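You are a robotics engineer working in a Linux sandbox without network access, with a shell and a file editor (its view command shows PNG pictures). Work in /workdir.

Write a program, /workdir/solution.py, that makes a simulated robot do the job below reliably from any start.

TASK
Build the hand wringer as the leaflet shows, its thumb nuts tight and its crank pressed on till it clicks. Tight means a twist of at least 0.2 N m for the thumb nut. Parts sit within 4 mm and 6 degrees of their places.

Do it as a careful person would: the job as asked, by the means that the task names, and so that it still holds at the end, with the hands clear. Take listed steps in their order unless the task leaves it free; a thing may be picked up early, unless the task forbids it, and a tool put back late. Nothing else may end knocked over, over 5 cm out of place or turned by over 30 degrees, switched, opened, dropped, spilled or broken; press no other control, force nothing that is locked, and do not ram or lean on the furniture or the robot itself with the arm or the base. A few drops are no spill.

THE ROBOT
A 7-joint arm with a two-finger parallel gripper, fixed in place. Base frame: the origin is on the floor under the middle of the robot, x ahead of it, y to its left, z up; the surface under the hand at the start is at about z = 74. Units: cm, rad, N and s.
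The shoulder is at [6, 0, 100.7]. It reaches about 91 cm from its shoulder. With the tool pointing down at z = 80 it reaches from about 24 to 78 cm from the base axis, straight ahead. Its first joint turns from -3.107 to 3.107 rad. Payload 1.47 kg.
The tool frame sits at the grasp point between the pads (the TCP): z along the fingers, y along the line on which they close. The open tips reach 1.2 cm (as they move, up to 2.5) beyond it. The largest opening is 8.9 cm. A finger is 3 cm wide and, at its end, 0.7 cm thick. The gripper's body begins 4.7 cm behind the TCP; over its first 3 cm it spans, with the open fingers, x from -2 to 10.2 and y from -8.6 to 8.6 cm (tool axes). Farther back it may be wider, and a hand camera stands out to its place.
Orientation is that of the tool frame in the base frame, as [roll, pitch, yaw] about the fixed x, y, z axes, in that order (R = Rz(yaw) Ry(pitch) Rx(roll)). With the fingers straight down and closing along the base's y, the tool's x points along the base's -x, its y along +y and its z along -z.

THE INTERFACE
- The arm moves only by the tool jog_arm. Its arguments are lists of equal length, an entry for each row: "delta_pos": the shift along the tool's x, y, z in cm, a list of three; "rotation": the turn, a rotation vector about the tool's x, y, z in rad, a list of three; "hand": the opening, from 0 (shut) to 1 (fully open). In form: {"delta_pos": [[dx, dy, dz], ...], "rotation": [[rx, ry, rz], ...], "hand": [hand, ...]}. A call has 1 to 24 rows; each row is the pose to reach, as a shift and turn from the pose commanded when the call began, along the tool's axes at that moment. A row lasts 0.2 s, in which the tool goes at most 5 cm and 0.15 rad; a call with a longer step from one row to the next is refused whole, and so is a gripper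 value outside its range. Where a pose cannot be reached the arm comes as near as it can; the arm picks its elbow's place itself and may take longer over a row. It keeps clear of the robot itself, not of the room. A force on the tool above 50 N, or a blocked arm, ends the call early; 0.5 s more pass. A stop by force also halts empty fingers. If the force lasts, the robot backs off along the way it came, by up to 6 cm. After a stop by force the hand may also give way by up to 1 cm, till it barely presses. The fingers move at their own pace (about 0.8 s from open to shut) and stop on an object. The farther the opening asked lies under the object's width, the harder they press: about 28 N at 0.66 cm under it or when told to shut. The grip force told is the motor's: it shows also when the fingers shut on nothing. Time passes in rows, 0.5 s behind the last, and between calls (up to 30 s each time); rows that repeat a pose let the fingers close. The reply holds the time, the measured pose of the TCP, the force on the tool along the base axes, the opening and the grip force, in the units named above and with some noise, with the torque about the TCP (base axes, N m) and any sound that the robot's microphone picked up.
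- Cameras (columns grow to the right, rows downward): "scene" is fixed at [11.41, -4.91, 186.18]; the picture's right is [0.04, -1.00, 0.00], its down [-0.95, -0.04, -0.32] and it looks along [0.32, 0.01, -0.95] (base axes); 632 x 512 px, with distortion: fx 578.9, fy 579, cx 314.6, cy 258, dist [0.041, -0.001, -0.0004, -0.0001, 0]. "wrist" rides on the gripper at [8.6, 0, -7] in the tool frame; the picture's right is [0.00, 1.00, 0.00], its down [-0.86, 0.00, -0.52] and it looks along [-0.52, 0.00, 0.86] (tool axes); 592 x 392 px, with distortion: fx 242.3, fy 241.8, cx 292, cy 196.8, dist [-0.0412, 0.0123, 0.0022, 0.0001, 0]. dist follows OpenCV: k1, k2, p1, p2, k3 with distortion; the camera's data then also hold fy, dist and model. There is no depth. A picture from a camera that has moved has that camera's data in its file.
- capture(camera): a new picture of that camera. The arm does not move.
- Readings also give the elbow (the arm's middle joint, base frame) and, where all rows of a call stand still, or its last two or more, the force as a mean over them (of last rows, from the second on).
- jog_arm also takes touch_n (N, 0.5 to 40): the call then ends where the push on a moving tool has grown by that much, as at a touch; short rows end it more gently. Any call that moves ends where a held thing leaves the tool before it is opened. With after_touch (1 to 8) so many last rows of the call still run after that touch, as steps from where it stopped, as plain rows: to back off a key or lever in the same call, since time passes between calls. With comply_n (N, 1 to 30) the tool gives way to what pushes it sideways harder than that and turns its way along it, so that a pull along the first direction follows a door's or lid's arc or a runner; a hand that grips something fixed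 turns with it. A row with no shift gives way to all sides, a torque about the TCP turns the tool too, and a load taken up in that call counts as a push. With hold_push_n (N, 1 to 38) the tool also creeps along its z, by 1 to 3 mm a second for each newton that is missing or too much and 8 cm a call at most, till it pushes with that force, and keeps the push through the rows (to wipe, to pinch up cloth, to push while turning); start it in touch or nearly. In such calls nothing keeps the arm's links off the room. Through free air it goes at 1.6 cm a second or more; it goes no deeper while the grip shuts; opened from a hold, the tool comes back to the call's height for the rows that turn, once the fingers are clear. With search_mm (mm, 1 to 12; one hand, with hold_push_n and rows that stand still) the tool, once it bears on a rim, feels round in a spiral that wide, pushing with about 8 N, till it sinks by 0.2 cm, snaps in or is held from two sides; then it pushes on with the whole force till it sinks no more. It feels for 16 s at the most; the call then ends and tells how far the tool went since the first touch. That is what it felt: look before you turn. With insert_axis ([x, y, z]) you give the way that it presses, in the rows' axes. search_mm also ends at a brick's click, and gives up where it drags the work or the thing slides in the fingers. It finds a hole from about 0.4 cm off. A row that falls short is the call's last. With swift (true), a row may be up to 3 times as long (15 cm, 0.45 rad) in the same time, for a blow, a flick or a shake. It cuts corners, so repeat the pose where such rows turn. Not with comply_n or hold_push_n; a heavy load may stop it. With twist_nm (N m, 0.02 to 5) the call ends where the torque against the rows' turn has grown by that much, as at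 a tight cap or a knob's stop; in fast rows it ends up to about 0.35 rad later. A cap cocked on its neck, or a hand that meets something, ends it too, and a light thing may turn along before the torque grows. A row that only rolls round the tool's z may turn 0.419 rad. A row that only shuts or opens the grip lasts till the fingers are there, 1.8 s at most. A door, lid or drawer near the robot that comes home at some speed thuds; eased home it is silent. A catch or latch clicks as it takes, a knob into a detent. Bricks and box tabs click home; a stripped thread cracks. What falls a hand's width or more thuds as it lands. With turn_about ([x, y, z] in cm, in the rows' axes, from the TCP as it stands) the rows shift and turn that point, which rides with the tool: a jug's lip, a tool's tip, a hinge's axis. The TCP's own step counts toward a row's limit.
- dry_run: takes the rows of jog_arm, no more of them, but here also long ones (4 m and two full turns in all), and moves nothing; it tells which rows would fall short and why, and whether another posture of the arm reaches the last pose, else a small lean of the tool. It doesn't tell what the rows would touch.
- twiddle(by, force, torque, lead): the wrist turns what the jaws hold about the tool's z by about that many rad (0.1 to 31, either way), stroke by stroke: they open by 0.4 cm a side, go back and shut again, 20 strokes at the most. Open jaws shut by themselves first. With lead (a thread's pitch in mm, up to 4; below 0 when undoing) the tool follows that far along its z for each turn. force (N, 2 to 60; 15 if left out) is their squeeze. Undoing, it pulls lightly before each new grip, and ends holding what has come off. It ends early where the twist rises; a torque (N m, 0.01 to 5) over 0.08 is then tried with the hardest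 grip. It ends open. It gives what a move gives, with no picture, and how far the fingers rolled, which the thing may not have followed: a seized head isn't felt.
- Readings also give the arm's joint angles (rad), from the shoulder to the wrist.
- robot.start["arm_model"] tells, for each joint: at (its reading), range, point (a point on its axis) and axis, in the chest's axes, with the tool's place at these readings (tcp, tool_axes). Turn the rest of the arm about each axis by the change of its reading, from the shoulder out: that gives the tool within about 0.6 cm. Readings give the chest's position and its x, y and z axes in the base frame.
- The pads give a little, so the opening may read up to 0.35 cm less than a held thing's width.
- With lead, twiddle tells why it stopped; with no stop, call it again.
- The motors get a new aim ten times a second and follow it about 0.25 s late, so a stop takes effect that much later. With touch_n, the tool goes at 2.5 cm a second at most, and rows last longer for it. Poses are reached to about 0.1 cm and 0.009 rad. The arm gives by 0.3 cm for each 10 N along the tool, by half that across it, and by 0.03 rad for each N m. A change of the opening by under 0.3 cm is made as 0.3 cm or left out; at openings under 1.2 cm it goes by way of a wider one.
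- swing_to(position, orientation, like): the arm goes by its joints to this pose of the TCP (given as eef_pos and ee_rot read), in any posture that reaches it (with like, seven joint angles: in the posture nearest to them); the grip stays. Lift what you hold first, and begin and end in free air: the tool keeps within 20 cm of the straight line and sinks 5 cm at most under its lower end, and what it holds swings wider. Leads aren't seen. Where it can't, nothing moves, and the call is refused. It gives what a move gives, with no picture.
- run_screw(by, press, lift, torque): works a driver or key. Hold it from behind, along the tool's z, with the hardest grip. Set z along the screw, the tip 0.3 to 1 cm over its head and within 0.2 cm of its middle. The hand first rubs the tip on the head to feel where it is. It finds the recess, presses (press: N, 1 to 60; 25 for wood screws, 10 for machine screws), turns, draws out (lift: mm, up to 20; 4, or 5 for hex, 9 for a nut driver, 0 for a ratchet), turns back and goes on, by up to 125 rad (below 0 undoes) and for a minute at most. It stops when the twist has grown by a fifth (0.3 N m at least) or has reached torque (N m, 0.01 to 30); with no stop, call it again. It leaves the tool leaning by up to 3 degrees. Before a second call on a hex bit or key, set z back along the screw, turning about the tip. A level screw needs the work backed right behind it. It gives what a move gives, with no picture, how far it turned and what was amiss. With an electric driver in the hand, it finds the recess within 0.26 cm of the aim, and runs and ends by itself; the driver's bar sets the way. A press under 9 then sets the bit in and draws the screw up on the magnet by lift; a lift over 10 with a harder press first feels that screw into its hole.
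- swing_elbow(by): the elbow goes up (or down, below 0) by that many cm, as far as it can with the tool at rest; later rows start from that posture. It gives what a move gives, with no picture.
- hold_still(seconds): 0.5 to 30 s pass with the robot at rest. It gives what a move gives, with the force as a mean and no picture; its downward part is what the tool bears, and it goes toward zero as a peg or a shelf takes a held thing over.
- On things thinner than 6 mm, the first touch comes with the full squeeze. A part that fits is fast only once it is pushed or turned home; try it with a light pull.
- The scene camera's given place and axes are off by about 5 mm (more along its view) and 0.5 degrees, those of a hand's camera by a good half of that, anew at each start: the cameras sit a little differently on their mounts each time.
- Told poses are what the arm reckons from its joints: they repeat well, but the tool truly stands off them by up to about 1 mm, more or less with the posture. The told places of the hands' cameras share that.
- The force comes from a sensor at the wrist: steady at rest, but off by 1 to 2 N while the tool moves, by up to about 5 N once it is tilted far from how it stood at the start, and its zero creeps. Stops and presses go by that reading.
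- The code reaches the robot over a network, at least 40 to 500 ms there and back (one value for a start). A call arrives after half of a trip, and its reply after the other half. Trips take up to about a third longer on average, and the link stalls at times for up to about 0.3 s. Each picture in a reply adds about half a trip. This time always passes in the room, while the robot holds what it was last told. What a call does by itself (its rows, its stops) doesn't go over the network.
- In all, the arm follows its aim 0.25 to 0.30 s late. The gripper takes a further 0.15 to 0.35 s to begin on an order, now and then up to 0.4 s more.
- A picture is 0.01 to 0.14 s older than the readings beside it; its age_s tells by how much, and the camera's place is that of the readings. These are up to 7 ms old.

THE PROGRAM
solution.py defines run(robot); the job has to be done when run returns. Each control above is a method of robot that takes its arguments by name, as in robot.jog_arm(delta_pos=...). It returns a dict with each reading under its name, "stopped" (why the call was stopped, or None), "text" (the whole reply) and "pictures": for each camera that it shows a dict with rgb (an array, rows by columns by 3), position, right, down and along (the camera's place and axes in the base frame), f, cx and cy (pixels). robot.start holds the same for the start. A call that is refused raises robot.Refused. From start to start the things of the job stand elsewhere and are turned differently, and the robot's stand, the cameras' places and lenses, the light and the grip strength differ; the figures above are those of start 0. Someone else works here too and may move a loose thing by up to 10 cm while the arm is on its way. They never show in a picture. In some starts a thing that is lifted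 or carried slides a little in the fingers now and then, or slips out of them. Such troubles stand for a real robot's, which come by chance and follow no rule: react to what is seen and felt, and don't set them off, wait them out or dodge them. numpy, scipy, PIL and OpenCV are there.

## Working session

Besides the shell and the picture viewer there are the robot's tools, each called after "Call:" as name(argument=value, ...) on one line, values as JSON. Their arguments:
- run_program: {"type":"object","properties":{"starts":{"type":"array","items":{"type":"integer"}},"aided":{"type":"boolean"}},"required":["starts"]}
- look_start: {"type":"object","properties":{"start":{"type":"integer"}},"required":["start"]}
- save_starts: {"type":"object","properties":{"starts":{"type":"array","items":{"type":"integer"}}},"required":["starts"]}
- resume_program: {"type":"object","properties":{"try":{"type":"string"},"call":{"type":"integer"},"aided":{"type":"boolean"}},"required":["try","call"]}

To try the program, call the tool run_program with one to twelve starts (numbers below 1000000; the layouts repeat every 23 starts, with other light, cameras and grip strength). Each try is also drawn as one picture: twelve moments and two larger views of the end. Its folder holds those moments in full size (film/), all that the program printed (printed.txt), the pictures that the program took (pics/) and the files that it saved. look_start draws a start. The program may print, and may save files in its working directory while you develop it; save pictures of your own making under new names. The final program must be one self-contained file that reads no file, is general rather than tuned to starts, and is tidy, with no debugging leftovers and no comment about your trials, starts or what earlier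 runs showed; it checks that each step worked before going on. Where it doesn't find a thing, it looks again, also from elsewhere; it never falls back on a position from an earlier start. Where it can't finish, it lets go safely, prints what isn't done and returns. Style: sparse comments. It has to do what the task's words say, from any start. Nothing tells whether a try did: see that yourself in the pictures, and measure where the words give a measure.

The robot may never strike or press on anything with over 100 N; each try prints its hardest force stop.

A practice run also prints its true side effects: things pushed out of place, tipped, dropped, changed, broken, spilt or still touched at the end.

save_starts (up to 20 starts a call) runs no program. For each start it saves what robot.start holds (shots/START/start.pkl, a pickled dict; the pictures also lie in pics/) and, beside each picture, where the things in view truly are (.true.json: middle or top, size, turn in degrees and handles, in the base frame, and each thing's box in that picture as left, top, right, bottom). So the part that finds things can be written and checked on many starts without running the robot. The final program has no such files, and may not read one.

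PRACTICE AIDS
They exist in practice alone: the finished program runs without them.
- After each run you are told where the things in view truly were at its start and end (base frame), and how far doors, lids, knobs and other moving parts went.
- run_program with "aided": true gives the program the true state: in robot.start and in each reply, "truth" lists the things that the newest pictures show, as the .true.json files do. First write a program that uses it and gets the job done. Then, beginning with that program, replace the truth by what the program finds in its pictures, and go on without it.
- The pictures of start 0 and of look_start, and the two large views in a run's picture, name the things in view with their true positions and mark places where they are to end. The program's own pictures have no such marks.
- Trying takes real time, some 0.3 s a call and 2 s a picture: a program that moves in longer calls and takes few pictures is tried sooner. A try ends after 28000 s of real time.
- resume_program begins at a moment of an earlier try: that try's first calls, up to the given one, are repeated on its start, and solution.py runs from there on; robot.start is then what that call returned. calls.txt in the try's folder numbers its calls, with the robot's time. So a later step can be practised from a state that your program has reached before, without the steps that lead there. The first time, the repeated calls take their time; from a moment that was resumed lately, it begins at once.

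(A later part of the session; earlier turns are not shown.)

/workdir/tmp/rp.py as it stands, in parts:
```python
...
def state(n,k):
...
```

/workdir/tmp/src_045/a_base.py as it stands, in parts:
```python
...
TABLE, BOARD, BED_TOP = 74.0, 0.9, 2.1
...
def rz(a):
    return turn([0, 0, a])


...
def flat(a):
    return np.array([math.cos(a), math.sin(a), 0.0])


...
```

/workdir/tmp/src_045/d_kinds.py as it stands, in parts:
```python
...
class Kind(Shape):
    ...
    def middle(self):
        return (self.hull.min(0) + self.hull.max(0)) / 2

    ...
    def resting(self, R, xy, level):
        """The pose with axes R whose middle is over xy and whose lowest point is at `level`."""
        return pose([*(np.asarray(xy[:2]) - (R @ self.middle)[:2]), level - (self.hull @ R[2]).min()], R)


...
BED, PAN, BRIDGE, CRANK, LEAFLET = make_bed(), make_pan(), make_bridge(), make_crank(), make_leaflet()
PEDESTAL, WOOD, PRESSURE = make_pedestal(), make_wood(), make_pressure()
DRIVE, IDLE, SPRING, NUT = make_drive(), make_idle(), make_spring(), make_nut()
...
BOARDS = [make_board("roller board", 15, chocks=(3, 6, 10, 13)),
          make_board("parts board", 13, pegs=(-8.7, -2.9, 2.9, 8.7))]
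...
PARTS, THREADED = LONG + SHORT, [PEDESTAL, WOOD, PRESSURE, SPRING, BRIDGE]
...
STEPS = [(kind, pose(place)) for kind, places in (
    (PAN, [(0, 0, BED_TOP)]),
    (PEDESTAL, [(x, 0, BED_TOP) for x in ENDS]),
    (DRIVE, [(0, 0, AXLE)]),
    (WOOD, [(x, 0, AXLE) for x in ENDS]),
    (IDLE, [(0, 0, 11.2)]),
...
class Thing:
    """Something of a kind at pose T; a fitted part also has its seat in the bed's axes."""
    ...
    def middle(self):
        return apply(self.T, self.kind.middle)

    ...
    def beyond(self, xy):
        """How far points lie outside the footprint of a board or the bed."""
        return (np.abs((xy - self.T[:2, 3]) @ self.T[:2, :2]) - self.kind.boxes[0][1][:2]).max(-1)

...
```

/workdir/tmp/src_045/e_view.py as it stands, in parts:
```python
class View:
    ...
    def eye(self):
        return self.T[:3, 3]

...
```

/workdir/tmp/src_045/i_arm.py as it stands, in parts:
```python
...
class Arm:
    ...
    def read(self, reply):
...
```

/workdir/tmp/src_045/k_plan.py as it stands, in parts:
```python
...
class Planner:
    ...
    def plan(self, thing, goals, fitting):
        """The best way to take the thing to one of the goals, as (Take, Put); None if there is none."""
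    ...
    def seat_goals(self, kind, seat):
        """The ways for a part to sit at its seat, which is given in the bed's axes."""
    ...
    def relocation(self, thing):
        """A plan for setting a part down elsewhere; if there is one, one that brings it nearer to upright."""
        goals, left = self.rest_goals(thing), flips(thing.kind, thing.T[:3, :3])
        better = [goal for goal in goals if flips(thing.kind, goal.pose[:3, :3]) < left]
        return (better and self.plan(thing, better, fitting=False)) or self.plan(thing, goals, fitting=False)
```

```bash
cd /workdir; export OMP_NUM_THREADS=1 OPENBLAS_NUM_THREADS=1; cat > tmp/q.py <<'EOF'
__name__='x'
exec(open('/workdir/tmp/rp.py').read())
j=state(920012,11)
keep=[t for t in j.world.things if t.kind not in PARTS]
for kind,R,ang,lev in ((BRIDGE,rz(math.radians(45)),90,TABLE),(IDLE,rz(math.radians(45)),80,TABLE),(PAN,rz(math.radians(45)),85,TABLE),(NUT,np.eye(3),15,TABLE),(SPRING,np.eye(3),15,TABLE),(PEDESTAL,rz(.8),10,TABLE),(PEDESTAL,rz(1.7),10,TABLE),(CRANK,CRANK.rests[0],15,TABLE)):
    res=[]
    for r in (76,79,82,85,88,91):
        t=Thing(kind,kind.resting(R,np.array([6,0])+r*flat(math.radians(ang))[:2],lev)); j.world.things=[k for k in keep if k.kind is not LEAFLET and (k.kind is BED or k.beyond(t.middle[:2])>kind.radius)]+[t]
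        if len(j.world.things)<3: j.world.things+= [b for b in keep if b.kind in BOARDS and b not in j.world.things][:0]
        seat=[s for k,s in STEPS if k is kind][0]
        p=j.planner.plan(t,j.planner.seat_goals(kind,seat),True) 
        q=None if p else j.planner.relocation(t)
        res.append('%d:%s'%(r,'fit' if p else 'rel' if q else '--'))
        if not p and not q: break
    print(kind.name,res,flush=True)
EOF
timeout 550 python3 tmp/q.py
```

```text
221 [0.61 0.69 0.74 0.8  0.86 0.93 1.01 1.6 ]
(array([ 2, 21, 41, 52, 45, 28, 15,  5,  7,  2,  1,  1,  0,  0,  0]), array([0.6 , 0.65, 0.7 , 0.75, 0.8 , 0.85, 0.9 , 0.95, 1.  , 1.05, 1.1 ,
       1.15, 1.2 , 1.25, 1.3 , 1.35]))
043_start96621 990 [0.03, -0.03, 1.6] True 37.9 end [0.15, 0.05, 0.03] [1.87 1.59 1.64 1.6 ] False
044_start373 827 [0.03, 0.03, 1.19] False 0.0 end [0.03, 0.03, 0.94] [1.25 1.2  1.19 1.19] True
044_start378 1257 [0.06, 0.04, 1.15] True 37.9 end [-0.09, -0.04, 0.04] [1.25 1.23 1.21 1.15] False
044_start373 913 [0.02, -0.04, 1.08] True 37.9 end [-0.15, -0.03, 0.06] [1.27 1.24 1.23 1.08] False
045_start920020 887 [-0.0, 0.02, 1.08] False 0.0 end [0.02, 0.03, 0.7] [1.23 1.05 1.08 1.08] True
032_start313 805 [0.08, 0.13, 1.04] True 36.4 end [0.15, 0.02, 0.1] [1.25 1.08 1.04 1.04] False
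033_start329 783 [-0.19, 0.1, 1.04] True 36.3 end [-0.03, 0.07, 0.05] [1.3  1.07 1.04 1.04] False
032_start307 732 [0.05, -0.07, 0.92] False 21.1 end [-0.05, -0.18, 0.81] [1.19 0.95 0.92 0.92] True
low
045_start920012 782 [-0.07, -0.03, 0.79] True 36.0 end [-0.02, -0.05, 0.0] [1.29 0.84 0.79 0.79] True
045_start920014 687 [-0.03, -0.09, 0.79] True 36.3 end [-0.06, -0.02, -0.02] [1.25 0.83 0.79 0.79] False
045_start920019 869 [-0.05, -0.06, 0.79] True 36.4 end [-0.11, -0.05, 0.05] [1.3  0.82 0.79 0.79] True
045_start920020 998 [0.03, -0.09, 0.79] True 36.2 end [0.03, -0.01, 0.05] [1.28 0.83 0.79 0.79] True
045_start920021 741 [-0.0, -0.12, 0.79] True 36.3 end [0.07, -0.09, -0.08] [1.24 0.82 0.79 0.79] True
045_start920021 800 [-0.03, -0.07, 0.79] True 36.4 end [0.01, -0.05, -0.02] [1.24 0.82 0.79 0.79] True
bridge ['76:fit', '79:fit', '82:fit', '85:fit', '88:--']
idle roller ['76:fit', '79:fit', '82:fit', '85:fit', '88:fit', '91:--']
drip pan ['76:fit', '79:fit', '82:rel', '85:rel', '88:--']
thumb nut ['76:rel', '79:rel', '82:rel', '85:rel', '88:rel', '91:--']
```

```bash
cd /workdir && ls && ls tmp | head -100 && cat tmp/mk.sh && wc -l src/*.py
```

```text
exp
pics
runs
shots
solution.py
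src
start0
tmp
a.png
a.txt
all6.sh
b.png
ba.py
ba2.py
body1.py
cam.py
cams.py
col.pkl
dev.py
dims.py
drop.py
e1.py
e10.py
e11.py
e12.py
e13.py
e14.py
e15.py
e16.py
e17.py
e18.py
e19.py
e2.py
e20.py
e21.py
e22.py
e23.py
e24.py
e25.py
e26.py
e27.py
e28.py
e29.py
e3.py
e30.py
e31.py
e32.py
e4.py
e5.py
e6.py
e7.py
e8.py
e9.py
ed.py
ends.py
exp1.py
exp2.py
fail_113_0.pkl
fail_253_0.pkl
fail_254_0.pkl
fail_258_2.pkl
fail_260_0.pkl
fail_260_1.pkl
fail_261_0.pkl
fail_261_1.pkl
fail_265_0.pkl
fail_271_1.pkl
fail_333_1.pkl
fail_341_1.pkl
final_036.py
final_042.py
fp_107_0.png
fp_109_0.png
fp_109_1.png
fp_92_0.png
k.py
k2.py
l1.png
l2.png
l3.png
leaflets.pkl
lf.py
lf2.py
lf3.py
lfl.py
lg.sh
lst.py
mem.py
mk.sh
mkres.py
mont.py
nt.py
nut.pkl
o.png
o1.txt
o2.txt
ov_005_027.png
ov_005_029.png
ov_005_032.png
ov_005_034.png
ov_005_036.png
ov_005_042.png
ov_005_044.png
ov_005_047.png
ov_005_049.png
ov_005_051.png
ov_005_055.png
ov_006_022.png
cd /workdir; if [ "$1" = final ]; then cat src/*.py > solution.py; else cat src/*.py tmp/wrap.py > solution.py; fi; python3 -c "import runpy; runpy.run_path('solution.py')" && echo ok; rm -f log.txt; python3 -m pyflakes solution.py 2>/dev/null | head
   105 src/a_base.py
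    76 src/b_kin.py
   101 src/c_shape.py
   279 src/d_kinds.py
    42 src/e2_colour.py
    88 src/e_view.py
   216 src/f_fit.py
    87 src/g_find.py
   211 src/h_world.py
   194 src/i_arm.py
   247 src/j_sight.py
   277 src/k_plan.py
   455 src/l_job.py
  2378 total
```

```bash
cd /workdir && diff -ru tmp/src_045 src | head -150
```

```text
diff -ru tmp/src_045/l_job.py src/l_job.py
--- tmp/src_045/l_job.py	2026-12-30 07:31:55.266943543 +0000
+++ src/l_job.py	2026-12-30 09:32:00.872371369 +0000
@@ -317,16 +317,20 @@
         arm.rows(poses)
 
     def start_thread(self, T, seat, _):
-        """Sets the held nut on its rod's tip and gives it a quarter turn; False if it does not get there."""
+        """Sets the held nut on its rod's tip and gives it a quarter turn; True if it then stands a light pull."""
         arm, meet = self.arm, ROD_TOP - seat[2, 3]
         axis = pose((T @ inv(arm.grasp))[:3, 3])
-        if not arm.line(moved(T, UP * (meet + 0.4)), rest=2, touch_n=5):
+        if not arm.line(moved(T, UP * (meet + 0.4)), rest=3, touch_n=5):
             return False
+        idle = arm.force[2]
         if arm.line(moved(T, UP * (meet - 0.6)), step=0.06, touch_n=3):
             return False
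         arm.rows([axis @ pose(-UP * LEAD * a, rz(-a)) @ inv(axis) @ arm.aim for a in np.arange(0.1, 1.55, 0.1)])
-        arm.line(moved(arm.aim, -0.2 * UP), step=0.05, touch_n=3)
-        return True
+        for _ in range(6):
+            arm.line(moved(arm.aim, 0.1 * UP), rest=3)
+            if arm.force[2] < idle - 2:
+                return True
+        return False
 
     def screw_down(self, nut, turned=0.0, reached=True):
         """Runs a started nut down to its seat, till it is both felt to be tight and seen to be down."""
@@ -376,7 +380,7 @@
         for _ in range(4):
             arm.twiddle(31, torque=TIGHT, lead=PITCH)
             turned += arm.reply["fingers rolled"]
-            if "rose to the torque" in arm.stopped or "on nothing" in arm.stopped:
+            if "rose to the torque" in arm.stopped or "nothing" in arm.stopped:
                 break
             arm.line(moved(arm.aim, UP * (self.over(nut, turned) - arm.aim)[2, 3]), rest=1, touch_n=5)
         return "rose to the torque" in arm.stopped, turned
```

```bash
cd /workdir && rm -f tmp/nt.py && cat src/l_job.py
```

```text
# The nuts' pitch in mm, their twist in N m, and the angle from a rod's tip down to the bridge.
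PITCH, TIGHT, RUN_DOWN = 1.25, 0.28, 36.5
LEAD = 0.1 * PITCH / (2 * math.pi)
NUDGES = 0.12 * np.array([(0, 0), (0, 0), (1, 0), (-1, 0), (0, 1), (0, -1)])


class Job:
    """The leaflet's steps, with their checks and the ways out of mishaps."""

    def __init__(self, robot):
        self.robot, self.world = robot, World()
        self.arm = Arm(robot, self.world)
        self.sight = Sight(robot, self.arm, self.world)
        self.planner = Planner(self.arm, self.world)
        self.origin, self.target, self.lost = None, None, None
        self.drags, self.troubles, self.holds = 0, 0, {}

    @property
    def bed(self):
        return self.world.of(BED)[0]

    def build(self):
        self.sight.survey()
        self.draw_bed()
        self.choose_end()
        while self.world.todo:
            kind, seat = self.world.todo[0]
            if kind is CRANK:
                self.check_nuts()
            self.step(kind, seat)
            self.world.tick()

    def draw_bed(self):
        """Slides the bed a little nearer by its near rods, if the upright tool cannot reach over the far ones."""
        arm, bed = self.arm, self.bed
        inward = bed.T[:3, 0] * np.sign((arm.kin.shoulder - bed.middle) @ bed.T[:3, 0])
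        R, tips = downward(heading(inward)), apply(bed.T, [(x, y, ROD_TOP) for x, y in RODS])
        T = pose(tips.mean(0) + ROD_X * inward - 2.5 * UP, R)
        if all(arm.kin.stretch(pose(p + 4.5 * UP, R)) is not None for p in tips) or not arm.get_to(moved(T, 8 * UP)):
            return
        if arm.line(T, step=0.5, touch_n=5):
            arm.grip(0)
            arm.line(moved(T, 4 * inward), step=0.25, rest=2, touch_n=35)
            arm.grip(OPEN)
            self.world.move_bed(moved(bed.T, inward * max(0.0, (arm.T - T)[:3, 3] @ inward - 0.3)))
        arm.line(moved(arm.aim, 8 * UP))
        self.sight.find_bed()

    def choose_end(self):
        """Turns the bed's axes so that the crank comes to the end where there is more room for it."""
        crank = Thing(CRANK, pose(R=CRANK.rests[0]))
        options = []
        for T in (self.bed.T, self.bed.T @ pose(R=rz(math.pi))):
            wringer = World()
            wringer.things = [Thing(BED, T)] + [Thing(kind, T @ seat) for kind, seat in STEPS[:-1]]
            wringer.things += [t for t in self.world.things if t.kind in SCENERY]
            planner, hanging = Planner(self.arm, wringer), Thing(CRANK, T @ STEPS[-1][1])
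            goals = planner.seat_goals(*STEPS[-1])
            puts = [(cost, planner.put(crank, grasp, width, goals))
                    for cost, grasp, width in grasps(crank) if suits(CRANK, grasp)]
            cost = min((cost + put.cost for cost, put in puts if put), default=20.0)
            options.append((cost + 3.0 * (planner.handle_grip(hanging) is None), T))
        self.world.move_bed(min(options, key=lambda option: option[0])[1])

    def step(self, kind, seat):
        """Brings one part to its seat, starting over after a mishap."""
        self.planner.snags, self.sight.searches, self.troubles, why = [], 0, 0, "it cannot be turned the right way"
        for _ in range(14):
            try:
                self.target = None
                self.recover(kind, seat)
                if self.fetch(kind, seat):
                    return
            except Lost as lost:
                self.lost, why = lost.thing, lost
            except Trouble as trouble:
                self.planner.snags += [] if self.target is None else [self.target]
                self.troubles, why = self.troubles + 1, trouble
        raise Failure(why)

    def recover(self, kind, seat):
        """Empties the hand, and looks for a part that has been lost or, after several troubles, mistaken."""
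        arm, world, lost = self.arm, self.world, self.lost
        if arm.load:
            self.lay_aside()
        if lost:
            self.lost = None
            world.things.remove(lost)
            world.fallen.update([lost.kind] * bool(self.bed.beyond(lost.middle[:2]) < 12))
            arm.line(moved(arm.aim, 4 * UP), step=1.0, rest=8)
            arm.grip(OPEN)
            self.sight.look_around(lost.kind, lost.middle)
            if len(world.of(lost.kind)) < lost.kind.count:
                self.sight.search(lost.kind)
        elif self.troubles >= 3:
            self.troubles = 0
            arm.grip(OPEN)
            self.sight.look_around(kind, apply(self.bed.T, seat[:3, 3]))
            self.sight.search(kind)

    def find(self, kind):
        """A loose part of this kind, freshly seen from close by."""
        def merit(thing):
            snags = sum(np.linalg.norm(T[:2, 3] - thing.middle[:2]) < 3 for T in self.planner.snags)
            return thing.score + 0.5 * (self.bed.beyond(thing.middle[:2]) < 0) - 0.3 * snags

        for _ in range(12):
            guess = max((t for t in self.world.loose() if t.kind is kind), key=merit, default=None)
            self.arm.grip(OPEN)
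            if guess is None:
                self.sight.search(kind)
                continue
            thing = self.sight.look(guess)
            if thing:
                return thing
            if len(self.world.of(kind)) < kind.count:
                self.sight.look_around(kind, guess.middle)
        raise Trouble(f"the {kind.name} was not found")

    def fetch(self, kind, seat):
        """Takes a part to its seat; False if it, or a neighbour, first had to be set down elsewhere."""
        planner, thing = self.planner, self.find(kind)
        self.target = thing.T
        drag = kind is PAN and self.drags < 3 and self.bed.beyond(thing.middle[:2]) > 0 and planner.drag(thing)
        if drag:
            self.drag(*drag)
            return False
        plan = planner.plan(thing, planner.seat_goals(kind, seat), fitting=True)
        if self.adopt(thing, seat, plan):
            return True
        if plan:
            self.pick(thing, plan[0])
            self.mount(seat, plan[1])
            return True
        gaps = {t: t.distance(apply(thing.T, kind.skin)).min() for t in self.world.loose() if t is not thing}
        options = []
        for mover in [thing] + sorted((t for t in gaps if gaps[t] < 4), key=gaps.get):
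            plan = planner.relocation(mover)
            if plan:
                options.append((plan[0].cost + 4 * (mover is not thing and mover.kind.radius > 8), mover, *plan))
                if options[-1][0] < 5:
                    break
        if not options:
            raise Trouble(f"the {kind.name} cannot be gripped")
        _, mover, take, put = min(options, key=lambda option: option[0])
        self.pick(mover, take)
        self.set_down(put)
        planner.snags.append(self.target)
        return False

    def adopt(self, thing, seat, plan):
        """Takes a part that has fallen into its seat as fitted, and screws down a nut that has stayed on its rod."""
        kind, T = thing.kind, self.bed.T @ seat
        height = np.clip((thing.T - T)[2, 3], 0, ROD_TOP - seat[2, 3]) * (kind is NUT)
        places = [V for V in variants(kind, T) if fits(thing.T, moved(V, height * UP), 0.25 if kind is NUT else 0.1)]
        if not places or kind is CRANK or (kind in (NUT, BRIDGE) and not plan):
            return False
        thing.seat, thing.T, self.holds[thing] = inv(self.bed.T) @ places[0], places[0], plan and plan[0]
        if kind is NUT:
            self.screw_down(thing, max(0.0, RUN_DOWN - height / LEAD), reached=False)
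        return True

    def drag(self, T, shift):
        """Slides the pan from inside, away from what leaves no room for a finger beside it."""
        arm = self.arm
        self.drags += 1
        arm.travel(moved(T, 6 * UP))
        arm.grip(0)
        if arm.line(T, step=0.5, touch_n=4):
            arm.line(moved(T, shift), step=0.3, rest=1, touch_n=6)
            arm.line(moved(arm.aim, -1.2 * unit(shift)))
        arm.line(moved(arm.aim, 6 * UP))

    def pick(self, thing, take):
        arm, name = self.arm, thing.kind.name
        T = self.target = thing.T @ take.grasp
        rise = UP * clear_of(thing, T, take.width)
        arm.grip(take.opening)
        arm.travel(moved(T, rise))
        if not self.sight.confirm(thing):
            raise Trouble(f"the {name} has been moved")
        T = thing.T @ take.grasp
        if arm.line(moved(T, 0.6 * UP), step=1.0, touch_n=5):
            arm.line(T, step=0.2, rest=1, touch_n=5)
        if arm.T[2, 3] < T[2, 3] + 0.25:
            arm.grip(0)
        if arm.opening or abs(arm.width - take.width) > 0.35:
            arm.grip(take.opening)
            arm.line(moved(T, rise), step=1.5)
            raise Trouble(f"the {name} was not gripped")
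        off = inv(T) @ arm.T
        arm.load, arm.grasp = thing, take.grasp @ pose(off[:3, 3] * [1, 0, 1], ry(rotvec(off[:3, :3])[1]))
        self.origin = thing.T
        self.sight.memorise()
        arm.line(moved(arm.aim, rise), step=1.5)

    def set_down(self, put):
        arm = self.arm
        self.target = put.goal @ arm.grasp
        arm.travel(moved(self.target, 4 * UP))
        self.sight.check_load(self.sight.snap())
        T = put.goal @ arm.grasp
        arm.line(moved(T, 4 * UP))
        if arm.line(moved(T, UP), step=0.5, touch_n=4):
            arm.line(moved(T, UP * (put.drop - 0.1)), step=0.15, touch_n=4)
        arm.release(put.opening)
        arm.line(moved(arm.aim, 6 * UP))

    def lay_aside(self):
        """Puts the held part down in the open; a long one goes back where it came from."""
        arm = self.arm
        goals = self.planner.rest_goals(arm.load)
        if arm.load.kind.radius > 8:
            goals.append(Goal(-2.0, self.origin, (0, 0.4), upward(4)))
        put = self.planner.put(arm.load, arm.grasp, arm.width, goals)
        if not put:
            raise Trouble(f"there is no place to put the {arm.load.kind.name} down")
        self.set_down(put)

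    def revise(self, seat, bearing):
        """The way to its seat for the part as it is now held; if it can be, with this bearing in the bed's axes."""
        arm, goals = self.arm, self.planner.seat_goals(self.arm.load.kind, seat)
        same = min(goals, key=lambda goal: apart(goal.pose, self.bed.T @ bearing)[1])
        put = functools.partial(self.planner.put, arm.load, arm.grasp, arm.width)
        return put([same]) or put(goals)

    def line_up(self, seat, put, offset):
        """Measures the held part and the bed from `offset` off the seat; gives the way to put it there."""
        arm, load, searched = self.arm, self.arm.load, False
        put = self.revise(seat, inv(self.bed.T) @ put.goal) or put
        for _ in range(4):
            self.target = put.goal @ arm.grasp
            arm.travel(moved(self.target, self.bed.T[:3, :3] @ offset))
            bearing, view = inv(self.bed.T) @ put.goal, self.sight.snap()
            known = self.sight.check_load(view)
            if not self.sight.track_bed([view]) and not searched:
                self.sight.find_bed()
                searched = True
            put = self.revise(seat, bearing)
            if not known or not put or (load.kind is NUT and not centred(arm.grasp, 0.45)):
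                raise Trouble(f"the {load.kind.name} has slid in the fingers")
            far, angle = apart(moved(put.goal @ arm.grasp, self.bed.T[:3, :3] @ offset), arm.T)
            if far < 0.5 and angle < 0.05:
                return put
        raise Trouble(f"the {load.kind.name} cannot be lined up")

    def mount(self, seat, put):
        """Fits the held part at its seat, aiming a little differently after each miss."""
        arm, thing = self.arm, self.arm.load
        kind, rise = thing.kind, rise_for(thing.kind, seat)
        offset, across = (np.array([STAND_OFF, 0, 0]), [1, 2]) if kind is CRANK else (rise * UP, [0, 1])
        fit = {CRANK: self.press_on, NUT: self.start_thread}.get(kind, self.lower)
        for shift in NUDGES:
            put = self.line_up(seat, put, offset)
            T = moved(put.goal @ arm.grasp, self.bed.T[:3, across] @ shift)
            if fit(T, seat, put.drop) and self.finish(seat, put):
                return
            back = self.bed.T[:3, :3] @ offset
            arm.line(moved(arm.aim, back * (1 - (arm.aim - T)[:3, 3] @ back / (back @ back))), step=1.0)
        raise Trouble(f"the {kind.name} does not go on")

    def finish(self, seat, put):
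        """Lets the fitted part go and checks it; if it sits badly, takes it up again and gives False."""
        arm, thing = self.arm, self.arm.load
        kind, self.holds[thing] = thing.kind, Take(0.0, arm.grasp, arm.width, put.opening)
        arm.release(put.opening)
        thing.seat = seat if kind is CRANK else inv(self.bed.T) @ put.goal
        thing.T = self.bed.T @ thing.seat
        if kind is NUT:
            self.screw_down(thing)
            return True
        arm.line(moved(arm.aim, unit(put.away) * max(6.0, np.linalg.norm(put.away))), step=2.0)
        if kind is CRANK:
            self.hang(thing)
            return True
        seen = self.sight.check_seat(thing)
        if seen and fits(seen.T, thing.T):
            return True
        thing.seat = None
        if not seen:
            raise Lost(thing)
        thing.T = seen.T
        self.pick(thing, self.holds[thing])
        return False

    def lower(self, T, seat, drop):
        """Lowers the held part to `drop` over the tool pose T, following where it is pushed aside."""
        arm, kind, meet = self.arm, self.arm.load.kind, ROD_TOP - seat[2, 3]
        # Blocks that come down on a roller's shaft keep outward, off its shoulder.
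        outward = 0.1 * np.sign(seat[0, 3]) * self.bed.T[:3, 0] * (kind in (WOOD, PRESSURE))
        legs, push = [(1.0, 1.0, outward), (-0.3, 0.12, outward)], 6
        if kind in THREADED:
            legs, push = [(meet + 0.4, 0.3, 0), (meet - 0.7, 0.12, 0)] + legs, 9
        drift = np.zeros(3)
        for tries in range(5):
            if tries:
                self.wiggle(arm.load.middle, 0.3 if kind is BRIDGE else 0.2)
            for height, step, aside in legs:
                goal = moved(T, UP * max(height, drop or height) + aside + drift)
                if (arm.aim - goal)[2, 3] > 0.05 and not arm.line(goal, step=step, rest=1, touch_n=push):
                    break
            left, push = (arm.T - T)[2, 3], 6
            drift += (arm.T - arm.aim)[:3, 3] * [1, 1, 0]
            if left < drop + (0.15 if kind is BRIDGE and tries < 3 else 0.35) or np.linalg.norm(drift) > 0.5:
                break
        # A part that is well onto its rods may be left to fall the last bit.
        return left < drop + 0.35 or (kind in THREADED and left < min(drop + 0.9, meet - 1.6))

    def wiggle(self, centre, depth):
        """Lets a part that has caught on an edge sink by `depth` while it is moved to and fro in all directions."""
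        arm, middle, poses = self.arm, pose(centre), []
        for i in range(46):
            shift = 0.25 * math.sin(0.7 * i) * flat(0.27 * i) + UP * (0.05 - (depth + 0.05) * i / 45)
            poses.append(middle @ pose(shift, rz(0.008 * math.sin(0.42 * i))) @ inv(middle) @ arm.T)
        arm.rows(poses)

    def start_thread(self, T, seat, _):
        """Sets the held nut on its rod's tip and gives it a quarter turn; True if it then stands a light pull."""
        arm, meet = self.arm, ROD_TOP - seat[2, 3]
        axis = pose((T @ inv(arm.grasp))[:3, 3])
        if not arm.line(moved(T, UP * (meet + 0.4)), rest=3, touch_n=5):
            return False
        idle = arm.force[2]
        if arm.line(moved(T, UP * (meet - 0.6)), step=0.06, touch_n=3):
            return False
        arm.rows([axis @ pose(-UP * LEAD * a, rz(-a)) @ inv(axis) @ arm.aim for a in np.arange(0.1, 1.55, 0.1)])
        for _ in range(6):
            arm.line(moved(arm.aim, 0.1 * UP), rest=3)
            if arm.force[2] < idle - 2:
                return True
        return False

    def screw_down(self, nut, turned=0.0, reached=True):
        """Runs a started nut down to its seat, till it is both felt to be tight and seen to be down."""
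        arm = self.arm
        for tries in range(4):
            if (tries or not reached) and not self.reach_nut(nut, turned):
                self.let_be(nut)
                continue
            tight, turned = self.tighten(nut, turned)
            early = tight and turned < 0.7 * RUN_DOWN and tries < 2
            if early:
                arm.twiddle(-3, torque=3 * TIGHT, lead=-PITCH)
                turned -= abs(arm.reply["fingers rolled"])
            self.let_be(nut)
            seen = self.sight.check_seat(nut)
            if early:
                self.settle_bridge()
            elif tight and (not seen or (seen.T - nut.T)[2, 3] < 0.5):
                return
            elif not seen:
                raise Lost(nut)
        raise Failure("a thumb nut does not come tight")

    def over(self, nut, turned):
        """The upright tool pose for turning a nut that has been run down by this angle."""
        left = LEAD * max(0.0, RUN_DOWN - turned)
        facing = heading(-(nut.T @ self.holds[nut].grasp)[:3, 0])
        return pose(nut.T[:3, 3] + UP * (left + 0.7 + tip(2.6)), downward(facing))

    def reach_nut(self, nut, turned):
        """Brings the open fingers round a nut that is on its rod; False if they do not get there."""
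        self.arm.grip(self.holds[nut].opening)
        if not any(self.arm.get_to(moved(self.over(nut, turned), rise * UP)) for rise in (3.0, 1.3)):
            return False
        self.sight.track_bed([self.sight.snap()])
        return self.arm.line(self.over(nut, turned), step=0.4, touch_n=5)

    def let_be(self, thing):
        """Opens the fingers from a fitted part and lifts them clear."""
        self.arm.grip(self.holds[thing].opening)
        self.arm.line(moved(self.arm.aim, 6 * UP), step=2.0)

    def tighten(self, nut, turned):
        """Turns on the nut between the fingers; gives whether the twist rose to TIGHT, and the angle reached."""
        arm = self.arm
        arm.line(self.over(nut, turned))
        for _ in range(4):
            arm.twiddle(31, torque=TIGHT, lead=PITCH)
            turned += arm.reply["fingers rolled"]
            if "rose to the torque" in arm.stopped or "nothing" in arm.stopped:
                break
            arm.line(moved(arm.aim, UP * (self.over(nut, turned) - arm.aim)[2, 3]), rest=1, touch_n=5)
        return "rose to the torque" in arm.stopped, turned

    def settle_bridge(self):
        """Takes the bridge by its rib and works it down, in case it has caught on a rod's shoulder."""
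        arm, bridge = self.arm, self.world.fitted(BRIDGE)[0]
        T = moved(bridge.T @ self.holds[bridge].grasp, 0.3 * UP)
        arm.grip(self.holds[bridge].opening)
        if arm.get_to(moved(T, 6 * UP)) and arm.line(T, step=0.5, touch_n=5):
            arm.grip(0)
            for _ in range(2):
                self.wiggle(bridge.middle, 0.3)
        self.let_be(bridge)

    def check_nuts(self):
        """Tries all the nuts once more, since each may have been eased by the next."""
        for nut in sorted(self.world.fitted(NUT), key=lambda nut: nut.seat[0, 3]):
            if not (self.reach_nut(nut, RUN_DOWN) and self.tighten(nut, RUN_DOWN)[0]):
                print("A thumb nut was not found tight when it was tried again.")
            self.let_be(nut)

    def press_on(self, T, *_):
        """Pushes the held crank onto the stub, feeling for it if need be; True at the click."""
        arm, out = self.arm, self.bed.T[:3, 0]
        arm.line(moved(T, 1.6 * out), rest=2)
        idle = arm.force @ out
        arm.line(T, step=0.08, touch_n=3)
        if not arm.clicked and (arm.T - T)[:3, 3] @ out > 0.4:
            arm.rows([arm.aim] * 3, hold_push_n=14, search_mm=5, insert_axis=(-out @ arm.aim[:3, :3]).tolist())
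        while not arm.clicked and arm.force @ out - idle < 20 and (arm.aim - T)[:3, 3] @ out > -1.8:
            if not arm.line(moved(arm.aim, -0.2 * out), rest=3):
                break
        clicked = arm.clicked
        arm.line(moved(arm.T, 0.03 * out))
        return clicked

    def hang(self, crank):
        """Closes the fingers on the crank's handle, which shows that it is on and makes it hang straight."""
        arm, T = self.arm, self.planner.handle_grip(crank)
        arm.grip(7.3)
        if T is None or not arm.get_to(moved(T, 8 * UP)):
            return
        if arm.line(T, step=0.5, touch_n=4):
            arm.grip(0)
        felt = arm.width > 1.0
        arm.grip(max(3.5, arm.opening))
        arm.line(moved(T, 8 * UP), step=1.0)
        if not felt:
            raise Lost(crank)

    def leave(self):
        """Lets go of whatever is still held and lifts the hand clear."""
        arm = self.arm
        with contextlib.suppress(Trouble):
            if arm.load:
                self.lay_aside()
        with contextlib.suppress(Trouble):
            if arm.load:
                arm.line(moved(arm.aim, UP * (TABLE - arm.aim[2, 3])), step=0.5, touch_n=4)
        arm.release(max(arm.opening, arm.width + 1.4 * (arm.opening == 0)))
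        G, _ = arm.gate(arm.aim, TABLE + ROD_TOP + 12)
        arm.line(moved(arm.aim, 8 * UP) if G is None else G)


def run(robot):
    job = Job(robot)
    try:
        job.build()
    except (Trouble, Failure, robot.Refused) as why:
        print(f"Not done ({why}): " + ", ".join(kind.name for kind, _ in job.world.todo))
    job.leave()
```

```bash
cd /workdir && cat src/i_arm.py && bash tmp/mk.sh && cat tmp/wrap.py && cat tmp/sm.sh
```

```text
class Lost(Trouble):
    """The held part left the fingers."""

    def __init__(self, thing):
        super().__init__(f"the {thing.kind.name} slipped out of the fingers")
        self.thing = thing


class NoWay(Trouble):
    """The arm cannot get to a pose."""


class Arm:
    """Moves the hand, keeping it and its load clear of what is known."""

    def __init__(self, robot, world):
        self.robot, self.world, self.kin = robot, world, Kinematics(robot.start)
        self.load, self.grasp = None, None
        self.read(robot.start)
        self.aim = self.T
        self.opening = 0.0 if self.reply["gripper_force"] > 10 else min(OPEN, self.width)

    def read(self, reply):
        self.reply = reply
        self.T = pose(reply["eef_pos"], Rotation.from_euler("xyz", reply["ee_rot"]).as_matrix())
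        self.q, self.width = np.array(reply["joint angles"]), reply["grip_width"]
        self.force = np.array(reply.get("mean force", reply["ft_force"]))
        self.stopped = reply["stopped"] or ""
        self.clicked = any(sound in str(reply.get("heard", "")) for sound in ("snap", "click"))
        if self.load:
            self.load.T = self.T @ inv(self.grasp)

    def after(self, reply, goal):
        self.read(reply)
        fell_short = apart(self.T, goal)[0] > 0.3 + 0.04 * np.linalg.norm(self.force)
        self.aim = self.T if self.stopped or fell_short else goal
        if self.load and ("left the tool" in self.stopped or (self.opening == 0 and self.width < 0.5)):
            lost, self.load = self.load, None
            raise Lost(lost)
        return not self.stopped

    def rows(self, poses, **options):
        """Runs through the poses; False if something stopped the tool."""
        for i in range(0, len(poses), 24):
            steps = [inv(self.aim) @ T for T in poses[i:i + 24]]
            reply = self.robot.jog_arm(delta_pos=[D[:3, 3].tolist() for D in steps],
                                       rotation=[rotvec(D[:3, :3]).tolist() for D in steps],
                                       hand=[self.opening / OPEN] * len(steps), **options)
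            if not self.after(reply, poses[i:i + 24][-1]):
                return False
        return True

    def line(self, T, step=3.0, rest=0, **options):
        start, (far, angle) = self.aim, apart(self.aim, T)
        n = int(max(far / step, angle / 0.12)) + 1
        done = self.rows([between(start, T, (i + 1) / n) for i in range(n)] + [T] * rest, **options)
        if "as far along" in self.stopped:
            self.aim = between(start, T, (self.T - start)[:3, 3] @ (T - start)[:3, 3] / (far * far + 1e-9))
        return done

    def grip(self, opening):
        if min(OPEN, opening) != self.opening:
            self.opening = min(OPEN, opening)
            self.rows([self.aim] * 3)

    def release(self, opening):
        self.load = None
        self.grip(opening)

    def twiddle(self, by, **options):
        self.load = None
        self.read(self.robot.twiddle(by=by, **options))
        self.aim, self.opening = self.T, self.width

    def bulk(self, T, q=None):
        """The hand at T, with its load and forearm, as balls."""
        balls = [placed(T, hand_balls(round(self.width, 1)))]
        if self.load:
            balls.append(specks(apply(T @ inv(self.grasp), self.load.kind.skin)))
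        if q is not None:
            balls.append(self.kin.links(q))
        return np.vstack(balls)

    def room(self, T, q=None):
        return self.world.clearance(self.bulk(T, q), skip=[self.load])

    def can_stand(self, T):
        q = self.kin.solve(T, self.q)
        return q is not None and self.room(T, q) >= 2.0

    @staticmethod
    def stations(A, B):
        far, angle = apart(A, B)
        return [between(A, B, f) for f in np.linspace(0, 1, int(max(far / 2.5, angle / 0.12)) + 2)]

    def clear_line(self, A, B, margin):
        needed = min(margin, self.room(A) - 0.15, self.room(B) - 0.15)
        return all(self.room(T) >= needed for T in self.stations(A, B)[1:-1])

    def steer(self, T):
        """Goes straight to T: fast in the open, feeling its way near things."""
        poses = self.stations(self.aim, T)
        near = np.array([self.room(P) < 2.0 for P in poses])
        for careful, leg in itertools.groupby(zip(near[:-1] | near[1:], poses[1:]), lambda pair: pair[0]):
            if not self.rows([P for _, P in leg], **({"touch_n": 12} if careful else {})):
                self.line(moved(self.aim, 1.5 * unit((poses[0] - poses[-1])[:3, 3])), step=0.5)
                raise NoWay("the way was blocked")

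    def gate(self, T, height):
        """A pose at `height` or more over T, drawn aside or leaned as far as needed, and its joints."""
        inward = -unit((T[:3, 3] - self.kin.shoulder) * [1, 1, 0])
        aside = np.cross(UP, inward)
        for (lean, side), margin, pull in itertools.product(((0, 0), (0.35, 0), (0.2, 6), (0.2, -6)), (0.3, 0.08),
                                                            (0, 3, -3, 6, -6, 10, 15)):
            G = pose(T[:3, 3] + UP * max(0.0, height - T[2, 3]) + inward * pull + aside * side,
                     turn(aside * lean) @ T[:3, :3])
            q = self.kin.solve(G, self.q, margin)
            if q is not None and self.clear_line(T, G, 1.0):
                return G, q
        return None, None

    def sweep(self, a, b):
        """Waypoints for going by the joints from a to b; None if that passes close to anything."""
        n = int(np.abs(b - a).max() / 0.05) + 2
        path = [a + (b - a) * f for f in np.linspace(0, 1, n)]
        poses = [self.kin.forward(q)[0] for q in path]
        if any(self.world.headroom(self.bulk(T, q)) < 0 or self.room(T, q) < 3.0 for T, q in zip(poses, path)):
            return None
        for pieces in range(1, 6):
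            marks = np.linspace(0, n - 1, pieces + 1).round().astype(int)
            if all(self.bow(poses[i:j + 1]) < 9 for i, j in zip(marks, marks[1:])):
                break
        return [(poses[i], path[i]) for i in marks[1:]]

    @staticmethod
    def bow(poses):
        X = np.array([T[:3, 3] for T in poses])
        sag = min(X[0, 2], X[-1, 2]) - X[:, 2].min()
        return max(np.linalg.norm(X - np.linspace(X[0], X[-1], len(X)), axis=1).max(), 3 * sag)

    def swing(self, T, q, halvings=2):
        try:
            reply = self.robot.swing_to(position=T[:3, 3].tolist(), like=q.tolist(),
                                        orientation=Rotation.from_matrix(T[:3, :3]).as_euler("xyz").tolist())
        except self.robot.Refused as why:
            if halvings:
                half = (self.q + q) / 2
                self.swing(self.kin.forward(half)[0], half, halvings - 1)
                self.swing(T, q, halvings - 1)
            elif self.clear_line(self.aim, T, 2.0):
                self.steer(T)
            else:
                raise NoWay(f"a swing was refused: {why}")
            return
        if not self.after(reply, T):
            raise NoWay(f"a swing was stopped: {self.stopped}")

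    def travel(self, T):
        """Goes to T through free air."""
        q = self.kin.stretch(T, self.q)
        if q is None:
            raise NoWay("a pose is out of reach")
        if np.abs(q - self.q).max() > 0.9 or apart(self.aim, T)[0] > 18 or not self.clear_line(self.aim, T, 2.0):
            self.cross(T)
        for _ in range(2):
            if apart(self.aim, self.T)[0] > 0.25:
                self.aim = self.T
            if max(apart(self.aim, T)) > 0.005:
                self.steer(T)
        if apart(self.T, T)[0] > 0.5:
            raise NoWay("the arm fell short")

    def get_to(self, T):
        try:
            self.travel(T)
        except NoWay:
            return False
        return True

    def cross(self, T):
        for height in np.arange(min(self.aim[2, 3], T[2, 3]), TABLE + 45, 3.0):
            (A, _), (B, b) = self.gate(self.aim, height), self.gate(T, height)
            if A is None or B is None:
                continue
            stops = self.sweep(self.kin.descend(A, self.q, self.q, 0.0, True), b)
            if stops:
                if apart(self.aim, A)[0] > 0.01:
                    self.steer(A)
                for stop in stops[:-1] + [(B, b)]:
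                    self.swing(*stop)
                return
        raise NoWay("there is no free way")
ok


import pickle, time, sys, traceback
np.set_printoptions(precision=2, suppress=True, linewidth=200)
_LOG = open('log.txt', 'w'); _S = dict(depth=0, job=None, pics=0, truth=[], calls=0); _SNAPS = []
_NAMES = {'wringer bed': BED, 'drip pan': PAN, 'pedestal block': PEDESTAL, 'wooden block': WOOD, 'pressure block': PRESSURE, 'drive roller': DRIVE, 'idle roller': IDLE, 'wringer bridge': BRIDGE, 'pressure spring': SPRING, 'thumb nut': NUT}
def L(*a): print(' ' * _S['depth'] + ' '.join(str(x) for x in a), file=_LOG, flush=True)
def _short(s): return (s or '').replace('the force on the tool changed by as much as was asked', 'TOUCH').replace('stopped in row', 'row')[:170]
def _tilt(T): return math.degrees(math.acos(np.clip(T[2, 2], -1, 1)))
def _terr(t):
    c = [(np.linalg.norm(np.array(s['centre']) - t.middle), s) for s in _S['truth'] if _NAMES.get(s['name']) is t.kind or (t.kind is CRANK and 'crank' in s['name'])]
    if not c: return ''
    d, s = min(c, key=lambda x: x[0])
    return 'terr %s tilt %.1f' % (t.middle - np.array(s['centre']), s['tilt'])
def _d(t): return '%s %s yaw %.1f tilt %.1f s%.2f %s' % (t.kind.name, t.middle, math.degrees(heading(t.T[:3, 0])), _tilt(t.T), t.score, _terr(t))
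class _Rec:
    def __init__(s, r): s.r = r; s.start = r.start; s.Refused = r.Refused
    def __getattr__(s, n):
        def f(**k):
            _S['calls'] += 1
            r = getattr(s.r, n)(**k)
            if n == 'capture':
                _S['truth'] = r.get('truth', []); _S['pics'] += 1; _S['pic'] = {a: b for a, b in r['pictures'][k['camera']].items() if a != 'rgb'}
            else:
                o = {a: b for a, b in k.items() if a not in ('delta_pos', 'rotation', 'hand', 'position', 'orientation', 'like')}
                L('.%d' % _S['calls'], n[:5], len(k.get('hand', '')) or '', np.array(k['delta_pos'][-1]) if 'delta_pos' in k else '', o or '', 't%.0f' % r['time'], r['eef_pos'], 'F', r.get('mean force', r['ft_force']), r['moment'], 'w', r['grip_width'], r.get('heard', ''), _short(r['stopped']), *[(a, r[a]) for a in ('fingers rolled', 'strokes') if a in r])
            return r
        return f
def _hook(cls, name, pre=None, post=None):
    f = getattr(cls, name)
    def g(self, *a, **k):
        t0 = time.process_time(); m = pre(self, *a, **k) if pre else None; _S['depth'] += 1
        try: r = f(self, *a, **k)
        except (Trouble, Failure) as e:
            _S['depth'] -= 1
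            if not getattr(e, 'told', 0): L('!!', name, type(e).__name__, e); e.told = 1
            raise
        _S['depth'] -= 1
        if post: L(name, post(self, r, m, *a, **k), 'cpu%.0f' % (time.process_time() - t0))
        return r
    setattr(cls, name, g)
def _state(job):
    w, a, s = job.world, job.arm, job.sight
    return dict(things=[(t.kind.name, t.T, t.score, t.seat, t is a.load) for t in w.things], dropped=[k.name for k in w.fallen], mount=s.mount.copy(), tone=s.tone, shift=s.shift, width=a.width, grasp=a.grasp, reply={k: v for k, v in a.reply.items() if k != 'pictures'}, todo=len(w.todo), holds=[(w.things.index(t), tuple(h)) for t, h in job.holds.items() if t in w.things and h], call=_S['calls'])
def _snap(self, r, m):
    _SNAPS.append(dict(_state(_S['job']), n=_S['pics'], pic=_S['pic'], truth=_S['truth'], by=sys._getframe(2).f_code.co_name)); return '#%d' % _S['pics']
_hook(Sight, 'snap', None, _snap)
_hook(Sight, 'survey', None, lambda s, r, m: 'mount %s %s\n' % (s.mount[:3, 3], np.degrees(rotvec(s.mount[:3, :3]))) + '\n'.join('   ' + _d(t) for t in s.world.things))
_hook(Sight, 'look', lambda s, t: L('look at', _d(t)), lambda s, r, m, t: r and _d(r))
for _n in ('search', 'look_around', 'find_bed'): _hook(Sight, _n, lambda s, *a, _n=_n: L('>', _n, a[:1] and getattr(a[0], 'name', '')), lambda s, r, m, *a: [(t.kind.name[:4], t.middle.round(1).tolist(), round(t.score, 2)) for t in s.world.loose() if a and (t.kind is a[0] or (isinstance(a[0], list) and t.kind in a[0]))])
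_judge = judge
def judge(thing, views, others):
    r = _judge(thing, views, others); _S['judged'] = (thing, r); return r
def _last(T):
    g, ok = _S['judged']; return 'seen %s s%.2f d%s a%s' % (ok, g.score, apply(g.T, g.kind.middle) - apply(T, g.kind.middle), np.degrees(rotvec(g.T[:3, :3] @ T[:3, :3].T)))
_hook(Sight, 'confirm', lambda s, t: t.T, lambda s, r, m, t: '%s %s %s' % (r, _last(m), _terr(t)))
_hook(Sight, 'check_seat', lambda s, t: t.T, lambda s, r, m, t: '%s %s %s' % (bool(r and fits(r.T, t.T)), _last(t.T), _terr(t)))
_hook(Sight, 'track_bed', lambda s, v: s.world.of(BED)[0].T, lambda s, r, m, v: '%s %s' % (r, _last(m)))
_hook(Sight, 'check_load', lambda s, v: s.arm.grasp, lambda s, r, m, v: '%s s%.2f d%s a%s %s' % (r, s.arm.load.score, apply(inv(s.arm.grasp), s.arm.load.kind.middle) - apply(inv(m), s.arm.load.kind.middle), np.degrees(rotvec(s.arm.grasp[:3, :3].T @ m[:3, :3])), _terr(s.arm.load)))
_hook(Sight, 'memorise', lambda s: s.arm.grasp, lambda s, r, m: 'd%s a%s %s' % (apply(inv(s.arm.grasp), s.arm.load.kind.middle) - apply(inv(m), s.arm.load.kind.middle), np.degrees(rotvec(s.arm.grasp[:3, :3].T @ m[:3, :3])), _terr(s.arm.load)))
def _plan(s, p, m, t, *a, **k):
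    if not p: return 'NONE'
    take, put = p; ln = lambda T: math.degrees(math.acos(np.clip(-T[2, 2], -1, 1))) * np.sign(-T[2, 0] + 1e-9)
    return '%.1f+%.1f w%.1f/%.1f/%.1f l%.0f/%.0f p%s drop %.1f' % (take.cost, put.cost, take.width, take.opening, put.opening, ln(t.T @ take.grasp), ln(put.goal @ take.grasp), apply(take.grasp, (0, 0, tip(take.width))).round(1), put.drop)
_hook(Planner, 'plan', None, _plan)
_hook(Job, 'step', lambda s, k, seat: L('STEP', k.name, seat[:3, 3], 'call', _S['calls']), lambda s, r, m, k, seat: 'done')
for _n in ('pick', 'set_down', 'mount', 'lay_aside', 'hang', 'drag', 'wiggle', 'settle_bridge', 'check_nuts'): _hook(Job, _n, lambda s, *a, _n=_n: L('>', _n))
for _n in ('lower', 'start_thread', 'press_on'): _hook(Job, _n, lambda s, T, *a: L('> to', T[:3, 3]), lambda s, r, m, T, *a: '%s left %s' % (r, (s.arm.T - T)[:3, 3]))
_hook(Job, 'tighten', None, lambda s, r, m, n, a: '%s left %s' % (r, (s.arm.T - s.over(n, 99))[:3, 3]))
_init = Job.__init__
def _init2(self, robot): _init(self, robot); _S['job'] = self
Job.__init__ = _init2
_run = run
def run(robot):
    t0 = time.time()
    try: _run(_Rec(robot))
    except Exception: L(traceback.format_exc()); print(traceback.format_exc()[-500:])
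    st = {k: v for k, v in robot.start.items() if k != 'pictures'}
    pickle.dump(dict(snaps=_SNAPS, start=st, end=_state(_S['job'])), open('data.pkl', 'wb'))
    import resource; L('END real %.0f cpu %.0f rss %d' % (time.time() - t0, time.process_time(), resource.getrusage(0).ru_maxrss // 1024))
# compact summary of the newest runs of the given starts
for n in "$@"; do f=$(ls /workdir/runs/*_start$n/log.txt | tail -1); echo "== $n (layout $((n%23)))  $(tail -1 $f)  $(grep -c '^step done' $f) steps"
awk '/^STEP/{s=$2" "$3" @"$NF; p=0} /!!|lower False|start_thread False|press_on False|check_seat False|check_load False|confirm False|> search|> look_around|> set_down|> wiggle|> settle_b|tighten .False|look None|Traceback|Error|thud/{ if(!p){print " "s; p=1}; sub(/ cpu[0-9]+$/,""); gsub(/  +/," "); print "   " substr($0,1,140)}' $f; done
```

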